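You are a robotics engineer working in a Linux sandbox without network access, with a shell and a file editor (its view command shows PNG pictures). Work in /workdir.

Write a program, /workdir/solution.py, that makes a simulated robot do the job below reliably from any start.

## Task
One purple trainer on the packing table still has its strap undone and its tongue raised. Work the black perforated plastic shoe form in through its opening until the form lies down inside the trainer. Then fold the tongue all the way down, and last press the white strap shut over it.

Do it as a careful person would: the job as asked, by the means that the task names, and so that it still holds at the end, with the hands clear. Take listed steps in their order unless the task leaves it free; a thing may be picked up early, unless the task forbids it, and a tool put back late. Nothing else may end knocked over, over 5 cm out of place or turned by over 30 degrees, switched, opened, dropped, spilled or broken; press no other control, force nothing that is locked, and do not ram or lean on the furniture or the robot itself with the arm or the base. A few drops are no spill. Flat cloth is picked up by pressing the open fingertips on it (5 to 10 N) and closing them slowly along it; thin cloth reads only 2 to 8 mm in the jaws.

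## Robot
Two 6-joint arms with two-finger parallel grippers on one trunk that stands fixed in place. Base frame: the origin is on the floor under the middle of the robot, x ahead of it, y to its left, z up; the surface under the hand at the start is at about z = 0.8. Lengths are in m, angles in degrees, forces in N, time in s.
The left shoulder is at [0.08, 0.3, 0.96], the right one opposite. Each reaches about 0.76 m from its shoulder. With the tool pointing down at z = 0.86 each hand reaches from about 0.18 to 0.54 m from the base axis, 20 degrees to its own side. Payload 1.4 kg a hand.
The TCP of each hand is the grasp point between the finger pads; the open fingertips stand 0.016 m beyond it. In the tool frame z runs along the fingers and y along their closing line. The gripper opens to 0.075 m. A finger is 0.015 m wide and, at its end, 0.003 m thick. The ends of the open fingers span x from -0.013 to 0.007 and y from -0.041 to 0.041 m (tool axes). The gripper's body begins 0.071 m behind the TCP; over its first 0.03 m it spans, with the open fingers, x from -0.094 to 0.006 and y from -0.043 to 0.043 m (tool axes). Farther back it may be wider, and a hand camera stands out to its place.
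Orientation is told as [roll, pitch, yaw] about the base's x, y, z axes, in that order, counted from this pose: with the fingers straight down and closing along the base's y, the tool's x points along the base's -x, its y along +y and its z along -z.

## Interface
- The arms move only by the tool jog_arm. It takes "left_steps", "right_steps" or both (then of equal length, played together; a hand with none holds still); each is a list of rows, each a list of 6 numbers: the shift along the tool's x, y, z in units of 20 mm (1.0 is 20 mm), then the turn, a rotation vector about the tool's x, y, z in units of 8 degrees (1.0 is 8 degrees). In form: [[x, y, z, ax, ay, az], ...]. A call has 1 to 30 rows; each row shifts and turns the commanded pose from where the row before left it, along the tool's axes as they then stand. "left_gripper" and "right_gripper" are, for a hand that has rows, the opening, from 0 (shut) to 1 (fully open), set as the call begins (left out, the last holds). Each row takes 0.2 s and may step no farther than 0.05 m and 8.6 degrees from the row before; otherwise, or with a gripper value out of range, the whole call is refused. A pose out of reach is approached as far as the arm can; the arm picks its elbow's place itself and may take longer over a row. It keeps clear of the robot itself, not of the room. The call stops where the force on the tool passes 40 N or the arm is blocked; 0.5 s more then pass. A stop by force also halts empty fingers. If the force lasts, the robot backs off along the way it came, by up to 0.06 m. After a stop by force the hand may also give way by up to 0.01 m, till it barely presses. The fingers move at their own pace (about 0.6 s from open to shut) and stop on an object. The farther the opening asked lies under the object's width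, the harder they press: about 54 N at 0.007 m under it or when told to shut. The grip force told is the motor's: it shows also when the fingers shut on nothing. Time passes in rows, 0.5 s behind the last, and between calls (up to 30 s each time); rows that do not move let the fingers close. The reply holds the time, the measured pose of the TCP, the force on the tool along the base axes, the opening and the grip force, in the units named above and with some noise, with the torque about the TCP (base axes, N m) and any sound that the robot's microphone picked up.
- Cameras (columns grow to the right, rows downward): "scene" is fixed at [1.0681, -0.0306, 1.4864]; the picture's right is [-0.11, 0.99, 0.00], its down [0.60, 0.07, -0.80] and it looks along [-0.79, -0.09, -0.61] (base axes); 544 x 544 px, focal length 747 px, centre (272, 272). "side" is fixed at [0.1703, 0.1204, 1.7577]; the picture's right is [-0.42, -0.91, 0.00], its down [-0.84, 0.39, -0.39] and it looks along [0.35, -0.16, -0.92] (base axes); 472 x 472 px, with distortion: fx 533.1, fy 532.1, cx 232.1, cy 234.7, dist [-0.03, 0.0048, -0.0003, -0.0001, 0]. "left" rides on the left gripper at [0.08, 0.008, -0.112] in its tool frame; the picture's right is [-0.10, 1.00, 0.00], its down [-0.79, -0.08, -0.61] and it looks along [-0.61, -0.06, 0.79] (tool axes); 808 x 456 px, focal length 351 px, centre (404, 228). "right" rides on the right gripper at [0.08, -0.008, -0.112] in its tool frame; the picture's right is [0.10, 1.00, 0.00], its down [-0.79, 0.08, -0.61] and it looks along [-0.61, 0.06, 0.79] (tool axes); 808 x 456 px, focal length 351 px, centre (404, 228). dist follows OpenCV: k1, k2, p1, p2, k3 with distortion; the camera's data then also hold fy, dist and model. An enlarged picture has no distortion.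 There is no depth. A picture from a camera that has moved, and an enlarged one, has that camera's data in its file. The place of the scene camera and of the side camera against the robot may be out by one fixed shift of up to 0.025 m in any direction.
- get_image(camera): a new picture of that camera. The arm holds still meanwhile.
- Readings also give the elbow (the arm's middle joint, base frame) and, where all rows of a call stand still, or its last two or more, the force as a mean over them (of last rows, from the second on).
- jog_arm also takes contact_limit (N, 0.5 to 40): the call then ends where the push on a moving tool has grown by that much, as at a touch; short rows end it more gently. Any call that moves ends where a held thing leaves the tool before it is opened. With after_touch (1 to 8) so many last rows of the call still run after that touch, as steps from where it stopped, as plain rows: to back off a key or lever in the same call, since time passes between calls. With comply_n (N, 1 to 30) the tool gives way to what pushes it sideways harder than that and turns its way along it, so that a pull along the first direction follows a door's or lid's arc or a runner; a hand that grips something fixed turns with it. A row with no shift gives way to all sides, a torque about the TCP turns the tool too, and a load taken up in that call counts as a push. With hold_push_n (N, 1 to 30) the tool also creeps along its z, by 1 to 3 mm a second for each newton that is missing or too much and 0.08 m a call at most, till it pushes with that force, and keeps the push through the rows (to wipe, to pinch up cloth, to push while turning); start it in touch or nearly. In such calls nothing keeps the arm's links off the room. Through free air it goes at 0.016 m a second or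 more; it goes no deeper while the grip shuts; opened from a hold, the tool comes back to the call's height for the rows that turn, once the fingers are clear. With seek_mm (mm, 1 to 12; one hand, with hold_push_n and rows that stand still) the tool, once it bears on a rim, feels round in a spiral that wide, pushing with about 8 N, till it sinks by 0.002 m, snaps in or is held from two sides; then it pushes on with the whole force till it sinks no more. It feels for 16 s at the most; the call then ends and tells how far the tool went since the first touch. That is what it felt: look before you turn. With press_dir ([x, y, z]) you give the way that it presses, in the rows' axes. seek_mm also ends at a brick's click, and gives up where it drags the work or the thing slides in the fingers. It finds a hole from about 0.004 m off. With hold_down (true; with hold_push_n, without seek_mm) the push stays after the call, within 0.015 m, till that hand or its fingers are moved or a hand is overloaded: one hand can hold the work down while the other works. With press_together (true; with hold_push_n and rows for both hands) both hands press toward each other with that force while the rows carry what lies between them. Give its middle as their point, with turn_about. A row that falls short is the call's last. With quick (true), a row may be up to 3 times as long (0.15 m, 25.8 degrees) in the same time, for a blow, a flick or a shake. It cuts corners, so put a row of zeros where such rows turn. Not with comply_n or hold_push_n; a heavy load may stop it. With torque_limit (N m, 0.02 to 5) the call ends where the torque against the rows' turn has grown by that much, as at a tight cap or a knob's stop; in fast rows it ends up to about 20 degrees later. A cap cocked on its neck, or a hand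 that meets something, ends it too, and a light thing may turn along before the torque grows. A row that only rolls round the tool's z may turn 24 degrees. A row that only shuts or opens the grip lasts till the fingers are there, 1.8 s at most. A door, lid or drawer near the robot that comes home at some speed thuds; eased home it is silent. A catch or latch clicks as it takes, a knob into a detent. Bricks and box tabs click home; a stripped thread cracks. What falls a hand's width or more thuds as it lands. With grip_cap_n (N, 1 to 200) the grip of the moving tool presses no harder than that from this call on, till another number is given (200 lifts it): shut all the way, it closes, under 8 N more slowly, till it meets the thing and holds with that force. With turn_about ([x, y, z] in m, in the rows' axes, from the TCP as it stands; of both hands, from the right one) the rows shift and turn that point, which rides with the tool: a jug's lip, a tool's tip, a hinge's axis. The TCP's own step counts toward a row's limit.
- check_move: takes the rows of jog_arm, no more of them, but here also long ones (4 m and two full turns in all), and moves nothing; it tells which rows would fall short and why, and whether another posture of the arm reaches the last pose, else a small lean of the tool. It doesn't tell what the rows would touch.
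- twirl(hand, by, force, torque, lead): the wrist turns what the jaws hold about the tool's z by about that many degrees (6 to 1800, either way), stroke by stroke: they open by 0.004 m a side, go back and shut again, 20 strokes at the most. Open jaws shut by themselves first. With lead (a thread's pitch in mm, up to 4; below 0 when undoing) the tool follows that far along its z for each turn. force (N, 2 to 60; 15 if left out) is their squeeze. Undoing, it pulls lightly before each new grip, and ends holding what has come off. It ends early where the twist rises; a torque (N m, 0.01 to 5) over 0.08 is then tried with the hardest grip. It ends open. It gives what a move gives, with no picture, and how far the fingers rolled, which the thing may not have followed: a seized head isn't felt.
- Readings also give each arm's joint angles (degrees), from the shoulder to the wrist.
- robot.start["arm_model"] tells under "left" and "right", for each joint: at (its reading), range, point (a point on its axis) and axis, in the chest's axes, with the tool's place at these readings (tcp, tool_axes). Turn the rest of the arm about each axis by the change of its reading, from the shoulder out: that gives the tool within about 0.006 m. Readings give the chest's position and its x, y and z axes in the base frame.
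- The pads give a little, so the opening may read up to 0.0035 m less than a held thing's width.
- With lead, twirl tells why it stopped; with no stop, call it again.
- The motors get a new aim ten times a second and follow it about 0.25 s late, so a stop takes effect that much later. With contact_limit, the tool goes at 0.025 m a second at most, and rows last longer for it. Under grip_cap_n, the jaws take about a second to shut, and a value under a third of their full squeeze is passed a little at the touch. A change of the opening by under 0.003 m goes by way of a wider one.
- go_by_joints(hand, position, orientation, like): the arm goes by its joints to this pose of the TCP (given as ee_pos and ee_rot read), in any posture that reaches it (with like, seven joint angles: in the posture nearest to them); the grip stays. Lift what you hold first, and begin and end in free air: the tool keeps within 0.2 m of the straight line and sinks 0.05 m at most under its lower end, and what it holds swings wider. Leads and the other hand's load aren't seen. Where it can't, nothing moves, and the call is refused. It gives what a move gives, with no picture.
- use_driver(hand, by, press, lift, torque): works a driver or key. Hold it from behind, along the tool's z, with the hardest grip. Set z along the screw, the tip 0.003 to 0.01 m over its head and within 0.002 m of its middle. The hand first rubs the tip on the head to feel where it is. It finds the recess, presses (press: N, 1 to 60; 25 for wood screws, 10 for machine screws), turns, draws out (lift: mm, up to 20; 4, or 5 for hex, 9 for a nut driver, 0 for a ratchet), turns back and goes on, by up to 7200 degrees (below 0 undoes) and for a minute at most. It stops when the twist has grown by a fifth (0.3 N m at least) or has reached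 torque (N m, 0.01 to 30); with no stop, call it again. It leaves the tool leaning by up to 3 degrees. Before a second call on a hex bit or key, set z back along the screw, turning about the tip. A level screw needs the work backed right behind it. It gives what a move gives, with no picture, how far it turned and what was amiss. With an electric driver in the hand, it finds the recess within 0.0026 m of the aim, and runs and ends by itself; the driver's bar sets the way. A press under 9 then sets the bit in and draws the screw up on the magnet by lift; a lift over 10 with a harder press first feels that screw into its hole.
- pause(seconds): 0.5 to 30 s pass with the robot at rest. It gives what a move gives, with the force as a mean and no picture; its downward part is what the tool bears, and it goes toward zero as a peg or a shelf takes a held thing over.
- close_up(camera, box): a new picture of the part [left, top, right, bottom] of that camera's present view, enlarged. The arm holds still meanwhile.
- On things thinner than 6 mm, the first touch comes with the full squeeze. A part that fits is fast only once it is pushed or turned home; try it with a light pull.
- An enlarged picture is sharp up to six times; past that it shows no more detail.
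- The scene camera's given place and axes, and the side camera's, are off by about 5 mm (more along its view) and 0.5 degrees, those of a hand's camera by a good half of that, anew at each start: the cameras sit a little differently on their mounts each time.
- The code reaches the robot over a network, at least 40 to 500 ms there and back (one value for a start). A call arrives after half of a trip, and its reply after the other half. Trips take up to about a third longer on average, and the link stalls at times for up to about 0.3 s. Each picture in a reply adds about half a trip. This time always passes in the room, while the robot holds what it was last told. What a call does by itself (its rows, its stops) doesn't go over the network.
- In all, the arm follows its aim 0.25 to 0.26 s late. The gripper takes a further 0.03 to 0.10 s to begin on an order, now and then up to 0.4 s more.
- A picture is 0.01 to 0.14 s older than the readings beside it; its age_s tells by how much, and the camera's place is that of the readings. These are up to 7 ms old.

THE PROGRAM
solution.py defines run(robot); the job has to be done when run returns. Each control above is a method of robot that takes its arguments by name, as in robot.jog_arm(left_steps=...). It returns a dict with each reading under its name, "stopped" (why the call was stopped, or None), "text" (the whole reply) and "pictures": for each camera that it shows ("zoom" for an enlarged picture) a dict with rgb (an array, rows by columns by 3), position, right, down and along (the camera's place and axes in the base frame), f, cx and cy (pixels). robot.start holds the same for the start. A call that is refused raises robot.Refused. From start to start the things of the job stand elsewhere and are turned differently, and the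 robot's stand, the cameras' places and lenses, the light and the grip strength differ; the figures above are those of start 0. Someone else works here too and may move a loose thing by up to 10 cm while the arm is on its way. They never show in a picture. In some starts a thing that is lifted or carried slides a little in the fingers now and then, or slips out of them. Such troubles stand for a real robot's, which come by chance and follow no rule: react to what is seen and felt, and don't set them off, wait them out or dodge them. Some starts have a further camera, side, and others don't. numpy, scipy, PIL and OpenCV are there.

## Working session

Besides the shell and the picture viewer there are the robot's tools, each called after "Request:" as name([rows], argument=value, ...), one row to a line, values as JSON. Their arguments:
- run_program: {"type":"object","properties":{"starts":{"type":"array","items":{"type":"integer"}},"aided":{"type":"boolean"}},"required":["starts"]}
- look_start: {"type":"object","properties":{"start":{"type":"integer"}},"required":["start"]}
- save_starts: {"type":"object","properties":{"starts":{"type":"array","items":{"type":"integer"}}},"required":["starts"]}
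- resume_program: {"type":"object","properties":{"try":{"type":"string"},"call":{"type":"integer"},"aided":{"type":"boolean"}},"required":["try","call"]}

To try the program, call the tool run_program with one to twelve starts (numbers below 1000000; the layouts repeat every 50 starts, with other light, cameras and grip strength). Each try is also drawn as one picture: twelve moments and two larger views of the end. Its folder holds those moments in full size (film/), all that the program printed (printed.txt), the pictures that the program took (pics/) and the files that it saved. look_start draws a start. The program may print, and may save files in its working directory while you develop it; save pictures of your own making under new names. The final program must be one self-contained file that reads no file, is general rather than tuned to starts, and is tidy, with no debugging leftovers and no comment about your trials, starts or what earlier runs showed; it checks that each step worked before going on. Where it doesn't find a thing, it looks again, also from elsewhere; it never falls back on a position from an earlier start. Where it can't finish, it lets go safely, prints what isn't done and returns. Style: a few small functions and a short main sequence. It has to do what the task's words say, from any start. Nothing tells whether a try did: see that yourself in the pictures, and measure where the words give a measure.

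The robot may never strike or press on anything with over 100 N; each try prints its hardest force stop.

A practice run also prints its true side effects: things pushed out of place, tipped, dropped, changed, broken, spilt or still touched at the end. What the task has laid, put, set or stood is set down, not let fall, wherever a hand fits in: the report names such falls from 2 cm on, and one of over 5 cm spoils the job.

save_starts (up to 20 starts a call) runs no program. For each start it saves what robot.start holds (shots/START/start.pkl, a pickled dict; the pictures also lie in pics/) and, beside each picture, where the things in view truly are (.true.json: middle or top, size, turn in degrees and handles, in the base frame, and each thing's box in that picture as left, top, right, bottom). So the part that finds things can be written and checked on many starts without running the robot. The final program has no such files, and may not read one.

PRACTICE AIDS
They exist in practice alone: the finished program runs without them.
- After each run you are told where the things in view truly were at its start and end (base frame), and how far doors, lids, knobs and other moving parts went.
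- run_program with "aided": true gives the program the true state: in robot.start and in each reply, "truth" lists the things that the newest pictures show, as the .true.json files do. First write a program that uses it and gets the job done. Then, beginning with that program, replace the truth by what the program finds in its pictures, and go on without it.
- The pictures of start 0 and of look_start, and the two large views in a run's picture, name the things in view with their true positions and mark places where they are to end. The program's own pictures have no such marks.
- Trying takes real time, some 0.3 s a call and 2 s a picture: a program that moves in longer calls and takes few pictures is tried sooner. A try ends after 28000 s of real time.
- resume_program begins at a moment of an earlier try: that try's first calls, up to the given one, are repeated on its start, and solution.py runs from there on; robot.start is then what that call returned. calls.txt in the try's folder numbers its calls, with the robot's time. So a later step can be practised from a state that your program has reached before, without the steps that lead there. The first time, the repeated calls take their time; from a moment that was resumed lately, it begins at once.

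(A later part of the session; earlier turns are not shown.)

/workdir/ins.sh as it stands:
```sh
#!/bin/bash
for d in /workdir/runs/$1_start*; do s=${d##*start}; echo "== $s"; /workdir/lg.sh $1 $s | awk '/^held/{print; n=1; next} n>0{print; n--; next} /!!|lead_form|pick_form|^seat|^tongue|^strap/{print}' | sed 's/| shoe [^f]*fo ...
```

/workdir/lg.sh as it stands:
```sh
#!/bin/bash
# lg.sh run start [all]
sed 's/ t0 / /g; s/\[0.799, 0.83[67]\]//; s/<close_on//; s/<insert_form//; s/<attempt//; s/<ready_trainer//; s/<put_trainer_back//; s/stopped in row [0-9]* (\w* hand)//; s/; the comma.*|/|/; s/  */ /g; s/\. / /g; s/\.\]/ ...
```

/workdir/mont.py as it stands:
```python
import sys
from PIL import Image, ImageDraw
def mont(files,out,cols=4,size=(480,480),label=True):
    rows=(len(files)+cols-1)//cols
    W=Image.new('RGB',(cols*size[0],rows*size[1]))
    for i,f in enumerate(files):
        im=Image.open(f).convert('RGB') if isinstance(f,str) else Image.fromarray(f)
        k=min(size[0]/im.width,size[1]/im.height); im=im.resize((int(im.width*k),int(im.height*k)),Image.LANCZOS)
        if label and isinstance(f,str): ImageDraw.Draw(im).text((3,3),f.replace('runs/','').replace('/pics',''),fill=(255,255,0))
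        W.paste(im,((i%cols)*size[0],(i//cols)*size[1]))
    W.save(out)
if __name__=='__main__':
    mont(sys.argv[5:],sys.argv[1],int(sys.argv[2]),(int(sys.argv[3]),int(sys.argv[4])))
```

```bash
cd /workdir && ./lg.sh 043 57 | sed -n '8,40p' | sed 's/| shoe [^f]*form/|/' | cut -c1-150; ./lg.sh 043 60 | sed -n '/carry_form/,/^seat/p' | cut -c1-130 | head -8; ./lg.sh 043 62 | grep -B2 -A1 'left the tool' | sed 's/| shoe [^f]*form/|/' | cut -c1-130; python3 mont.py pics/a.png 3 500 282 runs/043_start57/d0[456]*.png runs/043_start57/d12* runs/043_start53/d1[78]*
```

```text
 see form .90 [-10.3 3.9 -0.3 0 0 0 ]
 see form .86 [18 -22.2 16.7 -2.8 -1.3 1.5]
 see form .88 [19.6 -16.7 16.5 -2.9 -1.3 1.7]
88s l grip<drag [2.6 -2 18.9] w40 F-0 | [-124 -390 18] y10 
91s l grip<drag<bring [2.8 -1.7 17.5] w75 F-0 | 
!! insert_form: the fingers have missed the form
 see form 1.00 [15.7 -23.3 18.2 -0.9 -0.6 1.2]
 see form .88 [10.4 -13.2 16.3 -0.9 -0.6 -0.3]
113s l grip<drag [2.1 -1.9 14.4] w40 F1 | [-129 -390 18] y10 
116s l grip<drag<bring [1.2 -1.6 14.2] w75 F-0 | 
!! insert_form: the fingers have missed the form
 see form 1.00 [16.1 -23.3 17.1 -1.1 -0.7 1.8]
 see form .93 [11.5 -14.4 16.6 -1.1 -0.7 0.7]
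138s l grip<drag [-0.3 -1.6 6.7] w46 F0 | [-133 -392 18] y11 [0.8 .836]
141s l drag<bring [0 0 0] w42 F-1 : the held thing left the tool| [-122 -360 18] y2 
144s l grip<drag<bring [1.7 0.9 1.6] w75 F-0 | 
153s l travel<hover [0 0 0] w75 F-3 : the force on the tool passed its limit | 
 see form .19 [-51.6 -16.9 -11.7 0.1 0 27.6]
!! insert_form: the form is not where it was
 see form .93 [-10.6 3.9 -0.3 0 0 -0.3]
 see form .60 [31 -31.5 41 -22.9 177.8 15.4]
182s l drag<bring [0 0 0] w75 F-2 : the force on the tool passed its limit a | 
183s l reach<drag [0 0 0] w75 F-4 : the force on the tool passed its limit a | 
 see form .33 [23.7 -18.4 39.9 -21 177.8 15.4]
186s l close_on<drag [0 0 0] w75 F0 : the force on the tool passed its limit a | 
188s l close_on<drag [0 0 0] w75 F-6 : the force on the tool passed its limit a | 
193s l grip<drag [12.1 -2.2 27.8] w40 F-1 | [-129 -360 18] y4 
196s l grip<drag<bring [13.1 -2.5 32.9] w75 F-2 | 
!! insert_form: the fingers have missed the form
 see form .84 [14.2 -37.3 9.2 0.3 -0.3 4.8]
 see form .85 [6.2 -35.8 9.2 0.3 -0.3 5.2]
213s l close_on<drag [11.4 -3.1 33.1] w75 F1 | [-131 -361 18] y5 
220s l grip<drag [8.2 -0.2 16.3] w41 F-2 | 
180s r carry_form<fetch_form [1.3 -1.1 -1.9] w0 F-2 | shoe [.502 -.322] 172 form [38 -249 143] y39 t18 [.909 .977]
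184s r lead_form<carry_form [1.4 -1.2 3.7] w0 F-3 | shoe [.502 -.322] 172 form [-26 -100 160] y-10 t33 [.914 1.006]
 see form .90 [13.2 3 143.8 37.3 -7.6 9.3]
 see trainer .16 [-2.1 4.3 -5.5 -0.2 3.6 1.1]
194s r lead_form<fetch_form [27.1 6.3 42.4] w0 F11 | shoe [.532 -.387] 175 form [20 -72 109] y-4 t22 [.87 .947]
196s r grip<fetch_form [3.5 1 2 ] w10 F1 | shoe [.531 -.388] 175 form [350 39 -782] y126 [0.0 .037]
203s r grip<press<press [0.3 -1.5 -0.7] w16 F-2 | 
210s r trace<press [2 -30 32] w16 F4 | shoe [.535 -.388] 172 form [351 57 -782] y129 [0.0 .037]
 see form .58 [-3.4 4 -10.7 -0.1 0.1 1.2]
122s l grip<drag [1 0.1 1.5] w51 F1 | [-99 -432 18] y54 
126s l drag<bring [0 0 0] w40 F0 : the held thing left the tool| [-71 -260 18] y30 
129s l grip<drag<bring [0 0.8 0.1] w75 F-1 | 
--
 see form 1.00 [-2.2 9.4 -10.1 1.5 0.7 2 ]
152s l grip<drag [0 0.5 8.2] w47 F2 | [-74 -254 18] y38 t1 [.799 .838]
155s l drag<bring [0 0 0] w39 F-0 : the held thing left the tool| [-45 -224 18] y40 
158s l grip<drag<bring [-1.3 1.1 -2.8] w75 F0 | 
```

View /workdir/pics/a.png

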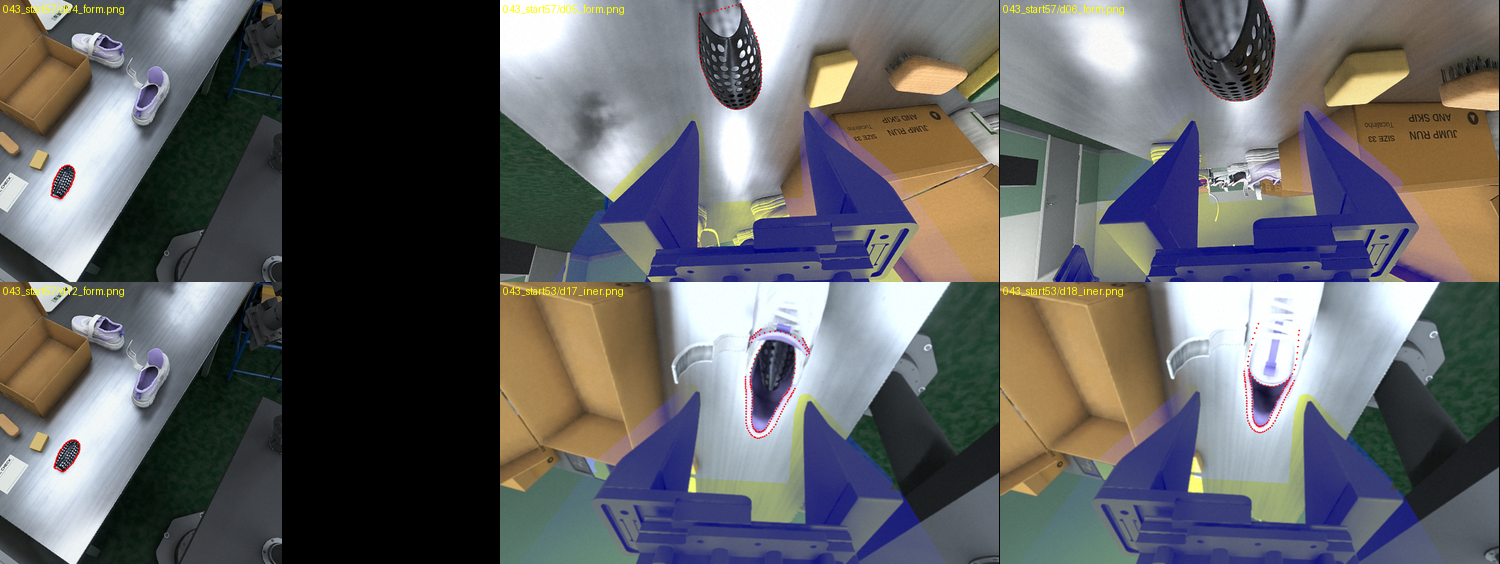

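```bash
cd /workdir && cat src/a_geom.py src/b_see.py
```

```text
"""Put the shoe form into the open trainer, fold its tongue down and press its strap shut."""
from collections import namedtuple
from itertools import product

import cv2
import numpy as np
from numpy.linalg import inv, norm
from scipy.interpolate import CubicSpline, PchipInterpolator
from scipy.ndimage import gaussian_filter, gaussian_filter1d, maximum_filter
from scipy.spatial import ConvexHull
from scipy.spatial.transform import Rotation

TABLE = 0.8
SIDE = {"left": 1.0, "right": -1.0}


class Unfinished(Exception):
    """A step that cannot be completed."""


# ---------------------------------------------------------------- poses (4 x 4 matrices)

def pose(place=(0, 0, 0), axes=np.eye(3)):
    place, axes = np.asarray(place, float), np.asarray(axes)
    T = np.zeros(np.broadcast_shapes(place.shape[:-1], axes.shape[:-2]) + (4, 4))
    T[..., :3, :3], T[..., :3, 3], T[..., 3, 3] = axes, place, 1
    return T


def shift(x=0.0, y=0.0, z=0.0):
    return pose(np.stack(np.broadcast_arrays(x, y, z), -1))


def spin(vector):
    vector = np.asarray(vector, float)
    axes = Rotation.from_rotvec(vector.reshape(-1, 3), degrees=True).as_matrix()
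    return pose(axes=axes.reshape(vector.shape[:-1] + (3, 3)))


def turn(axis, degrees):
    return spin(np.multiply.outer(degrees, np.eye(3)["xyz".index(axis)]))


def apply(T, points):
    points = np.asarray(points, float)
    moved = np.atleast_2d(points) @ np.swapaxes(T[..., :3, :3], -1, -2) + T[..., None, :3, 3]
    return moved if points.ndim > 1 else moved[..., 0, :]


def unit(v):
    return v / (norm(v, axis=-1, keepdims=True) + 1e-12)


def wrap(degrees):
    return (degrees + 180) % 360 - 180


def yaw_of(T):
    return np.degrees(np.arctan2(-T[..., 0, 1], T[..., 1, 1]))


def on_table(x, y, yaw):
    return shift(x, y, TABLE) @ turn("z", yaw)


def flat(T):
    return on_table(T[0, 3], T[1, 3], yaw_of(T))


def gap(A, B):
    """Shift (m) and rotation vector (degrees), in base axes, that lead from pose A to pose B."""
    return np.r_[B[:3, 3] - A[:3, 3], Rotation.from_matrix(B[:3, :3] @ A[:3, :3].T).as_rotvec(degrees=True)]


def near(A, B, distance, degrees):
    """Whether two poses are this close, seen from above."""
    return norm(A[:2, 3] - B[:2, 3]) < distance and abs(wrap(yaw_of(A) - yaw_of(B))) < degrees


def nudge(T, by):
    return pose(T[:3, 3] + by[:3], (spin(by[3:]) @ T)[:3, :3])


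def stepped(poses, step, degrees):
    """The poses, with as many between them as keep each step within these limits."""
    line = [poses[0]]
    for A, B in zip(poses, poses[1:]):
        way = gap(A, B)
        count = int(max(norm(way[:3]) / step, norm(way[3:]) / degrees)) + 1
        line += [nudge(A, way * k / count) for k in range(1, count + 1)]
    return np.array(line)


# ---------------------------------------------------------------- the arm's kinematics

DOWN = np.diag([-1.0, 1.0, -1.0, 1.0])
UPPER_ARM, FOREARM, WRIST = 0.264, 0.2523, 0.074
WRIST_CENTRE = (-0.0441, 0.0, -0.1662)  # tool frame
JOINT_LOW = np.array([-120, -88, 0, -74.2, -88, -118])
JOINT_HIGH = np.array([120, 118, 161, 101.7, 88, 118])


def shoulder(hand):
    return np.array([0.06, 0.3 * SIDE[hand], 0.96])


def joints(hand, T):
    """Base turn, shoulder, elbow bend, wrist bend, wrist swing and roll for tool poses, and their room to the limits."""
    w = apply(T, WRIST_CENTRE) - shoulder(hand)
    yaw = np.arctan2(w[..., 1], w[..., 0])
    c, s = np.cos(yaw)[..., None], np.sin(yaw)[..., None]
    outward, sideways = c * T[..., 0, :3] + s * T[..., 1, :3], c * T[..., 1, :3] - s * T[..., 0, :3]
    lean = np.arctan2(outward[..., 2], -T[..., 2, 2])
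    r = np.hypot(w[..., 0], w[..., 1]) - 0.02 - WRIST * np.sin(lean)
    h = w[..., 2] + WRIST * np.cos(lean)
    bend = np.arccos(np.clip((r * r + h * h - UPPER_ARM ** 2 - FOREARM ** 2) / (2 * UPPER_ARM * FOREARM), -1, 1))
    raised = np.arctan2(r, h) - np.arctan2(FOREARM * np.sin(bend), UPPER_ARM + FOREARM * np.cos(bend))
    q = np.degrees(np.stack([yaw, raised, bend, np.pi - lean - raised - bend, np.arcsin(np.clip(sideways[..., 2], -1, 1)),
                             np.arctan2(-sideways[..., 0], sideways[..., 1])], -1))
    room = np.minimum(q - JOINT_LOW, JOINT_HIGH - q)
    room[..., 2] = np.minimum(1000 * (UPPER_ARM + FOREARM - np.hypot(r, h)), JOINT_HIGH[2] - q[..., 2])
    return q, room.min(-1)


def tool_poses(hand, q):
    yaw, raised, bend, wrist, swing, roll = np.moveaxis(q, -1, 0)
    return (pose(shoulder(hand)) @ turn("z", yaw) @ shift(x=0.02) @ turn("y", raised) @ shift(z=UPPER_ARM)
            @ turn("y", bend) @ shift(z=FOREARM) @ turn("y", wrist - 180) @ shift(z=-WRIST)
            @ turn("x", swing) @ turn("z", roll) @ DOWN @ inv(pose(WRIST_CENTRE)))


# ---------------------------------------------------------------- shapes (mm; x right, y to the toe, z up from the sole)

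COLLAR = [(-27.2, -27.6, 84.9), (-26, -40.3, 80.2), (-24.5, -54, 75), (-21.2, -68.6, 79), (-18.4, -82.1, 85.2),
          (-14.1, -95.6, 91.6), (-7.2, -103.4, 96.7), (0, -105.8, 98.4)]
THROAT = [(27.7, -21.9, 84), (26.5, -8.3, 77.7), (23.1, 5.2, 71.9), (16.5, 18.2, 67.9), (8.1, 25.3, 66.5), (0, 27.5, 67)]
TONGUE = [(22.4, 25.1, 72.1), (25.6, 25.4, 89.9), (27.5, 27, 110.8), (23.6, 32.1, 124.9), (12.5, 42.1, 133), (0, 45.5, 135.3)]
OPEN_STRAP = [(x, y, z) for x, z in ((-55, 75), (-66, 100), (-72, 120), (-87, 145), (-80, 174)) for y in (-11, 17)]
HEEL = [(-7, -100, 99), (0, -102, 101), (7, -100, 99)]
TONGUE_HINGE, TONGUE_RAISED = (0, 0.030, 0.066), 75
FORM_SECTIONS = [(-53.5, 16.1, 36.2), (-35, 21.9, 33.5), (-18, 26.5, 31), (0, 27.5, 27), (18, 27.2, 23),  # y, half width, height
                 (33.3, 24, 19.3), (43.4, 19, 15.3), (50.5, 10.5, 10.4), (53.5, 3, 2)]


def piping(half, count):
    """Points and tangents along a mirrored curve."""
    knots = np.r_[half, np.multiply(half, [-1, 1, 1])[-2::-1]] / 1000
    curve, at = CubicSpline(np.arange(len(knots)), knots), np.linspace(0, len(knots) - 1, count)
    return curve(at), curve(at, 1)


def form_shell():
    y, width, height = PchipInterpolator(np.arange(9), FORM_SECTIONS)(np.linspace(0, 8, 25)).T[..., None]
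    arc = np.linspace(0, np.pi, 21)
    across = np.sign(np.cos(arc)) * abs(np.cos(arc)) ** np.interp(y, [-53, 0], [1, 0.5])
    return np.stack(np.broadcast_arrays(width * across, y, height * np.sin(arc) ** 1.55), -1).reshape(-1, 3) / 1000


PIPINGS = piping(COLLAR, 56), piping(THROAT, 28), piping(TONGUE, 32)
SHELL = form_shell()


def tongue_at(angle):
    return pose(TONGUE_HINGE) @ turn("x", TONGUE_RAISED - angle) @ inv(pose(TONGUE_HINGE))


def flatten(points, eye, centre):
    """The points as a camera at eye that looks at centre would see them."""
    along = unit(centre - eye)
    return ((points - eye) @ np.linalg.svd(along[None])[2][1:].T / ((points - eye) @ along)[:, None]).astype(np.float32)


def trainer_outline(eye, tongue=TONGUE_RAISED):
    """The edges of the trainer's piping as seen from eye: points, outward directions, and how tint and light fall there."""
    (collar, collar_way), (throat, throat_way), (flap, flap_way) = PIPINGS
    folded = tongue_at(tongue)
    flap, flap_way = apply(folded, flap), flap_way @ folded[:3, :3].T
    line = np.r_[collar, collar, throat, flap]
    part = np.repeat(np.arange(4), [len(collar), len(collar), len(throat), len(flap)])
    out = unit(np.cross(np.r_[collar_way, collar_way, throat_way, flap_way], eye - line))
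    out[part == 3] *= np.sign(((flap - flap.mean(0)) * out[part == 3]).sum(1))[:, None]
    padding = np.interp(line[:, 1], [-0.106, -0.1, -0.056, -0.034], [6, 4.7, 4.6, 2.5]) - 2.2 * out[:, 2]
    points = line + np.choose(part, [3.9, -padding, -2.2, 1.5])[:, None] / 1000 * out
    seen = flatten(points, eye, flap.mean(0))
    cover = cv2.convexHull(np.r_[seen[part == 3], flatten(np.array([TONGUE_HINGE]), eye, flap.mean(0))])
    behind = norm(points - eye, axis=1) > norm(flap - eye, axis=1).min()
    clear = (part == 3) | ~behind | [cv2.pointPolygonTest(cover, spot.tolist(), False) < 0 for spot in seen]
    clear |= apply(inv(folded), eye)[1] < 0.025
    return points[clear], out[clear], np.array([(0.8, 0.6), (0.2, -0.8), (0.2, -0.8), (0.8, 0.6)])[part[clear]]


def form_outline(eye, count=72):
    """The form's silhouette as seen from eye: points, and directions away from it."""
    seen = flatten(SHELL, eye, SHELL.mean(0))
    corners = cv2.convexHull(seen, returnPoints=False)[:, 0]
    corners = np.r_[corners, corners[0]]
    length = np.r_[0, np.cumsum(norm(np.diff(seen[corners], axis=0), axis=1))]
    at = np.linspace(0, length[-1], count, endpoint=False)
    line = np.stack([np.interp(at, length, c) for c in SHELL[corners].T], -1)
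    out = unit(np.cross(np.diff(SHELL[corners], axis=0)[np.searchsorted(length, at, "right") - 1], eye - line))
    return line, out * np.sign(((line - SHELL.mean(0)) * out).sum(1))[:, None], np.ones((count, 1))


# ---------------------------------------------------------------- seeing

LEVEL = np.array([0.01, 0.01, 0.002, 0.5, 0.5, 8])
LOOSE = np.array([0.01, 0.01, 0.01, 3, 3, 5])
IN_HAND = np.array([0.004, 0.004, 0.004, 8, 8, 8])


class View:
    """One picture with its camera's data."""

    def __init__(self, picture):
        self.rgb = picture["rgb"].astype(np.float32)
        self.camera = pose(picture["position"], np.c_[picture["right"], picture["down"], picture["along"]])
        self.f, self.centre = picture["f"], np.array([picture["cx"], picture["cy"]]) - 0.5
        self.hidden = np.zeros(self.rgb.shape[:2], np.uint8)

    def pixels(self, T, points):
        seen = apply(inv(self.camera) @ T, points)
        return self.f * seen[..., :2] / np.maximum(seen[..., 2:], 0.005) + self.centre

    def eye(self, T):
        return apply(inv(T), self.camera[:3, 3])

    def scale(self, T):
        """Pixels to the metre at T."""
        return self.f / max(apply(inv(self.camera), T[:3, 3])[2], 0.05)

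    def hide(self, T, points, margin=7):
        hull = cv2.convexHull(self.pixels(T, points).round().astype(np.int32))
        cv2.fillPoly(self.hidden, [hull], 1)
        cv2.polylines(self.hidden, [hull], True, 1, 2 * margin)

    def purple(self):
        """Purple tint and lightness."""
        smooth = cv2.GaussianBlur(self.rgb, (0, 0), 0.8)
        tint = np.clip(np.log(smooth + 12) @ np.float32([0.5, -1, 0.5]), 0.02, 0.22) / 0.2
        return np.where(self.hidden, np.nan, [tint, 2 * np.log(smooth[..., 1] + 60)])

    def colour(self, T):
        """Whether the picture is purple, white or black round the place T."""
        spots = self.pixels(T, [*product((-0.003, 0, 0.003), (-0.005, 0, 0.005), [0])])
        tint, light = np.median(sample(self.purple(), spots[None]), (1, 2))
        return "purple" if tint > 0.75 else "white" if light > 10.3 else "black"

    def black(self, T):
        """Darkness, with light spots of the size of the form's holes at T filled in."""
        size = int(0.008 * self.scale(T)) | 1
        light = cv2.GaussianBlur(self.rgb.max(2), (0, 0), 0.7)
        light = cv2.morphologyEx(light, cv2.MORPH_OPEN, cv2.getStructuringElement(cv2.MORPH_ELLIPSE, (size, size)))
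        return np.where(self.hidden, np.nan, [-2 * np.log(light + 60)])

    def drawn(self, outline, T):
        points, out, falls = outline(self.eye(T))
        at = self.pixels(T, points)
        return points, at, unit(self.pixels(T, points + 1e-4 * out) - at), falls.T


def sample(shade, spots):
    return np.array([cv2.remap(layer, spots.astype(np.float32), None, cv2.INTER_LINEAR, borderValue=np.nan) for layer in shade])


def slide(view, shade, outline, T, reach):
    """Slide the outline over the picture by up to reach (m); the best score, and the pose that goes with it."""
    points, at, out, falls = view.drawn(outline, T)
    step = max(1.0, 0.002 * view.scale(T))
    count = int(reach * view.scale(T) / step)
    offsets = step * np.mgrid[-count:count + 1, -count:count + 1].T.reshape(-1, 1, 2)
    inside, outside = (sample(shade, at + side * step * out + offsets) for side in (-1.2, 1.2))
    scores = np.nan_to_num(np.minimum(np.maximum(falls[:, None] * (inside - outside), 0).sum(0) / 0.6, 1), nan=0.2).mean(1)
    middle = apply(T, points.mean(0))
    spot = view.pixels(T, points.mean(0)) + offsets[scores.argmax(), 0]
    ray = view.camera[:3, :3] @ np.r_[(spot - view.centre) / view.f, 1]
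    found = view.camera[:3, 3] + ray * (middle[2] - view.camera[2, 3]) / min(ray[2], -0.1)
    return scores.max(), pose(found - middle) @ T


def edges(shade, at, out, falls, reach):
    """Offset (px) and strength of the steepest fall in shade near each outline point; NaN where it is hidden."""
    steps = np.arange(-reach - 3, reach + 3.1, 0.5)
    profile = sample(shade, at[:, None] + steps[:, None] * out[:, None])
    fall = np.nan_to_num(np.maximum(-8 * falls[..., None] * gaussian_filter1d(profile, 2.0, order=1), 0).sum(0))
    best = (fall * np.exp(-0.5 * (steps / reach) ** 2))[:, 1:-1].argmax(1) + 1
    a, b, c = (fall[np.arange(len(at)), best + k] for k in (-1, 0, 1))
    offset = steps[best] + 0.5 * np.clip(0.5 * (a - c) / (a - 2 * b + c - 1e-9), -1, 1)
    return offset, b + 0 * profile[0, :, len(steps) // 2]


def snap(view, shade, outline, T, spread, least):
    """Pull the outline onto the picture's edges; the share of it that lies on an edge, and the pose.

    spread tells how far the pose may differ from T: x, y, z in m, then turns about them in degrees.
    least is the part of the outline that has to be in view for a full share.
    """
    prior, probes = T, np.diag([1e-4] * 3 + [1e-2] * 3)
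    for width in (0.005, 0.004, 0.003, 0.003, 0.002, 0.002, 0.0015, 0.0015):
        reach = max(2.0, width * view.scale(T))
        points, at, out, falls = view.drawn(outline, T)
        offset, strength = edges(shade, at, out, falls, reach)
        trust = np.clip((np.nan_to_num(strength) - 0.1) / 0.4, 0, 1)
        slopes = np.stack([((view.pixels(nudge(T, p), points) - at) * out).sum(1) / p.sum() for p in probes], 1) * spread
        change = np.zeros(6)
        for _ in range(4):
            weight = trust / (1 + ((offset - slopes @ change) / (0.3 * reach)) ** 2) / max(2, 0.0015 * view.scale(T)) ** 2
            change = np.linalg.solve(slopes.T * weight @ slopes + np.eye(6), slopes.T * weight @ offset + gap(T, prior) / spread)
        T = nudge(T, change * spread)
    hits = (abs(offset - slopes @ change) < 0.6 * reach) & (trust > 0.1)
    return hits.sum() / max(np.isfinite(strength).sum(), least * len(at)), T


def blobs(view, layer, height, count=5):
    """The places on the table's front part where this layer stands out most from what is round it."""
    x, y = np.mgrid[0.33:0.76:0.005, -0.48:0.4:0.005]
    top = sample([layer], view.pixels(np.eye(4), np.stack([x, y, 0 * x + TABLE + height], -1)))[0]
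    seen = np.isfinite(top) * 1.0
    near, wide = (gaussian_filter(np.nan_to_num(top), s) / (gaussian_filter(seen, s) + 1e-9) for s in (3.5, 9))
    peaks = (near - wide) * seen
    peaks *= peaks == maximum_filter(peaks, 21)
    return [(x.flat[k], y.flat[k]) for k in np.argsort(-peaks, None)[:count] if peaks.flat[k] > 0.03]


def fit(view, thing, guesses, reach, spread, least=0.4):
    """The thing's best pose near one of the guesses, and the share of its outline that the picture bears out."""
    shade = thing.shade(view, guesses[0])
    for reach, keep in ((reach, 9), (0.008, 4)):
        scored = sorted((slide(view, shade, thing.outline, T, reach) for T in guesses), key=lambda found: -found[0])
        guesses = [T for _, T in scored[:keep]]
    return max((snap(view, shade, thing.outline, T, spread, least) for T in guesses), key=lambda found: found[0])


def search(view, thing):
    """Look for the thing anywhere in the picture, lying in any way."""
    spots = blobs(view, thing.shade(view, on_table(0.55, 0, 0))[0], thing.middle[2])
    guesses = [on_table(x, y, yaw) @ shift(y=-thing.middle[1]) @ rest
               for x, y in spots for yaw in range(0, 360, 12) for rest in thing.rests]
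    return fit(view, thing, guesses, 0.03, LEVEL, 0.95) if guesses else (0, None)
```

```bash
cd /workdir && cat src/c_arm.py src/d_plan.py
```

```text
# ---------------------------------------------------------------- moving

FINGER = np.array([(-9, 0, 16), (6, 0, 16), (6, 3, 16), (-9, 3, 16), (6, 8, -12), (6, 0, -58), (6, 25, -52),
                   (-94, 0, -48), (-94, 25, -52)]) / 1000  # tool frame, y counted from the pad
RAIL, BODY, CAMERA = (np.array([*product(*box)]) / 1000 for box in (
    ((-94, 6), (-63, 63), (-58, -100)), ((-94, 6), (-45, 45), (-100, -180)), ((6, 100), (-24, 24), (-100, -135))))
HAND = [np.concatenate([(FINGER + [0, 0.021, 0]) * [1, side, 1] for side in (-1, 1)]), RAIL, BODY, CAMERA]
FINGERTIPS = (-0.002, 0, 0.016)
CLEAR = TABLE + 0.2
FRICTION_LAG = np.array([0.2, 0.62, 0.33, 0.28, 0.25, 0.24])  # degrees by which each joint trails its command
GRAVITY_LAG = np.array([0, -0.15, 0, 0, 0, 0])
OPEN = 0.075


class Arm:
    """One arm: at is the pose that it reads, aim the pose last asked of it and sent the command that went with that."""

    def __init__(self, robot, hand):
        self.robot, self.hand = robot, hand
        self.read(robot.start)
        self.aim = self.sent = self.at
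        self.camera = inv(self.at) @ View(robot.start["pictures"][hand]).camera

    def read(self, reply):
        axes = Rotation.from_euler("xyz", reply[self.hand + "_ee_rot"], degrees=True).as_matrix()
        self.at = pose(reply[self.hand + "_ee_pos"], axes) @ DOWN
        self.width = reply[self.hand + "_gripper_width"]
        self.force = np.array(reply[self.hand + "_contact_force"])
        self.reply = reply

    def send(self, rows, grip, **options):
        """Play the rows; False if the arm was stopped on the way."""
        if grip is not None:
            options[self.hand + "_gripper"] = float(np.clip(grip / OPEN, 0, 1))
        for first in range(0, len(rows), 30):
            self.read(self.robot.jog_arm(**{self.hand + "_steps": rows[first:first + 30].tolist()}, **options))
            if self.reply["stopped"]:
                self.aim = self.sent = self.at
                return False
        return True

    def posture(self, T):
        """The joint angles for T, with the fingers leaning outward by as little as the reach demands."""
        across = unit(np.cross(T[:3, 3] - shoulder(self.hand), (0, 0, 1)))
        q, room = joints(self.hand, pose(T[:3, 3], (spin(np.outer(np.arange(50), across)) @ T)[:, :3, :3]))
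        if room.max() < 0:
            raise Unfinished("a place is out of the arm's reach")
        return q[np.argmax(room >= min(2, room.max()))]

    def follow(self, poses, grip=None, step=0.035, friction=FRICTION_LAG, **options):
        """Go through the poses in straight lines, each joint led by as much as it trails."""
        q = [joints(self.hand, self.at)[0]] + [self.posture(T) for T in stepped([self.at, *poses], step, 6.5)[1:]]
        heading, line = np.zeros(6), [self.sent]
        for before, after in zip(q, q[1:]):
            heading = np.clip(heading + (after - before) / 0.12, -1, 1)
            line.append(tool_poses(self.hand, np.clip(after + heading * friction + GRAVITY_LAG, JOINT_LOW, JOINT_HIGH)))
        self.aim, self.sent = tool_poses(self.hand, q[-1]), line[-1]
        line = stepped(line, 0.049, 8.5)
        return self.send(np.array([gap(np.eye(4), T) for T in inv(line[:-1]) @ line[1:]]) / ([0.02] * 3 + [8] * 3), grip, **options)

    def reach(self, T, grip=None, step=0.035):
        """Go straight to T, and correct by the friction that the joints have shown."""
        if self.follow([T], grip, step) and norm(gap(self.at, T)[:3]) > 0.0015:
            lag = abs(joints(self.hand, self.sent)[0] - joints(self.hand, self.at)[0] - GRAVITY_LAG)
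            self.follow([T], friction=np.clip(lag, 0.6 * FRICTION_LAG, 2 * FRICTION_LAG))

    def travel(self, T, grip=None, pace=6):
        """Go up, across above everything on the table, and down to T."""
        here, there = joints(self.hand, self.at)[0], self.posture(T)
        q = np.linspace(here, there, int(norm(there - here) / 15) + 2)
        for _ in range(4):
            q[:, 1] -= 110 * np.maximum(CLEAR - apply(tool_poses(self.hand, q), np.concatenate(HAND))[..., 2].min(1), 0)
        q = np.r_[[here], q, [there]]
        length = np.r_[0, np.cumsum(norm(np.diff(q, axis=0) * [2, 2, 2, 1, 1, 1], axis=1))]
        at = np.linspace(0, length[-1], int(length[-1] / pace) + 2)[1:]
        return self.follow(tool_poses(self.hand, np.stack([np.interp(at, length, c) for c in q.T], -1)), grip)

    def above(self, T, height):
        """T, lifted by about this height by the shoulder alone."""
        return tool_poses(self.hand, self.posture(T) - [0, 115 * height, 0, 0, 0, 0])

    def grip(self, width, **options):
        self.send(np.zeros((2, 6)), width, **options)
        self.send(np.zeros((2, 6)), None)

    def pinch(self):
        """Shut the fingers gently, then firmly."""
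        for force in (5, 200):
            self.grip(0, grip_cap_n=force)

    def tips(self, T):
        """Where the fingertips are in the frame T (mm)."""
        return 1000 * apply(inv(T) @ self.at, FINGERTIPS)

    def look(self):
        view = View(self.robot.get_image(camera=self.hand)["pictures"][self.hand])
        self.at = view.camera @ inv(self.camera)
        for side in (-1, 1):
            view.hide(self.at, (FINGER + [0, self.width / 2, 0]) * [1, side, 1])
        view.hide(self.at, RAIL)
        return view

    def park(self, outward=40):
        """Fold back, high up, with the camera looking out over the table."""
        T = tool_poses(self.hand, np.array([outward * SIDE[self.hand], -18, 95, 78, 0, 0]))
        if norm(gap(self.at, T)[:3]) > 0.03:
            self.travel(T)


def tool(x, y, z, lean=0, about=180, tilt=0):
    """A tool pose in a thing's frame, with the fingertips at x, y, z (mm) and closing across the thing.

    The fingers lean away from the hand's camera, which is at the thing's back (about 0) or front (180); tilt is sideways.
    """
    return (shift(x / 1000, y / 1000, z / 1000) @ turn("z", about) @ turn("y", tilt) @ turn("x", lean)
            @ turn("z", 90) @ DOWN @ inv(pose(FINGERTIPS)))


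def clearance(T, points):
    """How far the hand at T stays from the points."""
    local = apply(inv(T), points)
    faces = [ConvexHull(part).equations for part in HAND]
    return np.min([(local @ face[:, :3].T + face[:, 3]).max(-1).min(-1) for face in faces], 0)


# ---------------------------------------------------------------- the two things

Grip = namedtuple("Grip", "pose width cost")  # the tool's pose in the thing's frame, and the thing's width there


class Form:
    name, middle = "shoe form", (0, 0, 0.015)
    rests = np.eye(4), shift(z=0.009) @ turn("x", -11) @ turn("y", 180) @ shift(z=-0.018)  # upright, on its back
    hub = on_table(0.51, 0.05, 0)
    pose, overturned, lifted = None, False, False

    def shade(self, view, T):
        return view.black(T)

    def outline(self, eye):
        return form_outline(eye)

    def grips(self):
        """Grips across the widest part, with the lower fingertip on the table."""
        return [Grip(tool(0, 3, 0.13 * abs(lean) + 0.62 * abs(tilt), lean, about, tilt), 0.0515, (lean / 30) ** 2 + (tilt / 5) ** 2)
                for lean in range(-20, 41, 10) for about in (0, 180) for tilt in range(-20, 21, 5)]

    def close_on(self, arm, T):
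        """The sides slope, so only a light grip with the fingertips down on the table holds."""
        arm.follow([arm.above(T, 0.018), T, shift(z=-0.014) @ T], step=0.005)
        arm.follow([shift(z=arm.at[2, 3] - T[2, 3] - 0.001) @ T])
        arm.grip(0.04, grip_cap_n=4)


class Trainer:
    name, middle = "trainer", (0, -0.03, 0.07)
    rests = (np.eye(4),)
    hub = on_table(0.52, -0.25, 0)
    pose, home, overturned = None, None, False
    tongue, strap_shut = TONGUE_RAISED, False

    def shade(self, view, T):
        return view.purple()

    def outline(self, eye):
        return trainer_outline(eye, self.tongue)

    def covers(self, T):
        return (abs(apply(inv(self.pose), T[:3, 3])[:2]) < (0.05, 0.125)).all()

    def collar_pinches(self):
        """Pinches along either side of the collar that keep clear of tongue, strap and heel."""
        lean, about, askew, side, y = np.mgrid[0:56:5, 0:181:180, -25:26:5, -1:2:2, -80:-31:8].reshape(5, -1)
        rim_x, rim_y, rim_z = np.transpose(COLLAR[::-1])
        poses = tool(side * (2 - np.interp(y, rim_y, rim_x)), y, np.interp(y, rim_y, rim_z) - 12,
                     lean, about + side * y / 7, askew + side * np.where(about, 12, -12))
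        others = np.array(HEEL if self.strap_shut else HEEL + OPEN_STRAP) / 1000
        free = clearance(poses, np.r_[apply(tongue_at(self.tongue), PIPINGS[2][0]), others])
        costs = ((lean - 20) / 20) ** 2 + (askew / 8) ** 2 + ((y + 52) / 25) ** 2 + (0.008 / np.maximum(free, 0.001)) ** 2
        return [Grip(T, 0.011, cost) for T, cost in zip(poses[free > 0.002], costs[free > 0.002])]

    def grips(self):
        """Pinches on the collar; for more reach also on the raised tongue, or grips across the collar of the shut trainer."""
        grips = self.collar_pinches()
        if self.tongue == TONGUE_RAISED:
            grips += [Grip(tool(0, 42, 121, lean, 90 * side, 22 * side), 0.011, 7 + (lean / 20) ** 2)
                      for lean in range(-30, 31, 15) for side in (-1, 1)]
        if self.strap_shut:
            grips += [Grip(tool(0, -48, 62, lean, 180, tilt), 0.063, 1 + ((lean - 25) / 20) ** 2 + (tilt / 5) ** 2)
                      for lean in range(20, 61, 5) for tilt in range(-10, 11, 5)]
        return grips

    def close_on(self, arm, T):
        arm.follow([shift(z=0.025) @ T, shift(z=-0.003) @ T], step=0.006)
        if arm.at[2, 3] > T[2, 3] + 0.012:
            raise Unfinished("a finger came down on the trainer")
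        arm.grip(0, grip_cap_n=15)
        if self.home is None:
            self.home = flat(self.pose)


def share_out(fits, cost):
    """Divide a path among grips, given where each fits: the total cost, the first grip and the step where it lets go."""
    total, onward, end = 0, np.full(len(cost), np.inf), np.zeros(len(cost), int)
    for step in range(fits.shape[1] - 1, 0, -1):
        total = min(total, 4 * (fits.shape[1] - 1 - step) ** 3)
        end[total < onward] = step
        onward = np.where(fits[:, step] & fits[:, step - 1], np.minimum(onward, total) + cost / 30, np.inf)
        total = (onward + cost).min() + 3
    first = (onward + cost).argmin()
    return total, first, end[first]


def plan_slide(thing, goal):
    """The hand, grip and path for the first leg of the thing's way to the goal; it is turned at its hub, where there is room."""
    start, grips = flat(thing.pose), thing.grips()
    poses, _, costs = map(np.array, zip(*grips))
    shorter, plans = wrap(yaw_of(goal) - yaw_of(start)), []
    for angle in (shorter, shorter - np.copysign(360, shorter)):
        turning = on_table(*thing.hub[:2, 3], yaw_of(start) + np.linspace(0, angle, 4))
        path = stepped([start, goal] if abs(angle) < 30 else [start, *turning, goal], 0.015, 6)
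        room = np.concatenate([joints(hand, path @ poses[:, None])[1] for hand in SIDE])
        total, first, end = share_out(room > 8, np.tile(costs, 2))
        plans.append((total + len(path) / 20, list(SIDE)[first // len(grips)], grips[first % len(grips)], path[:end + 1]))
    total, *plan = min(plans, key=lambda plan: plan[0])
    if np.isinf(total):
        raise Unfinished(f"the {thing.name} is out of reach")
    return plan
```

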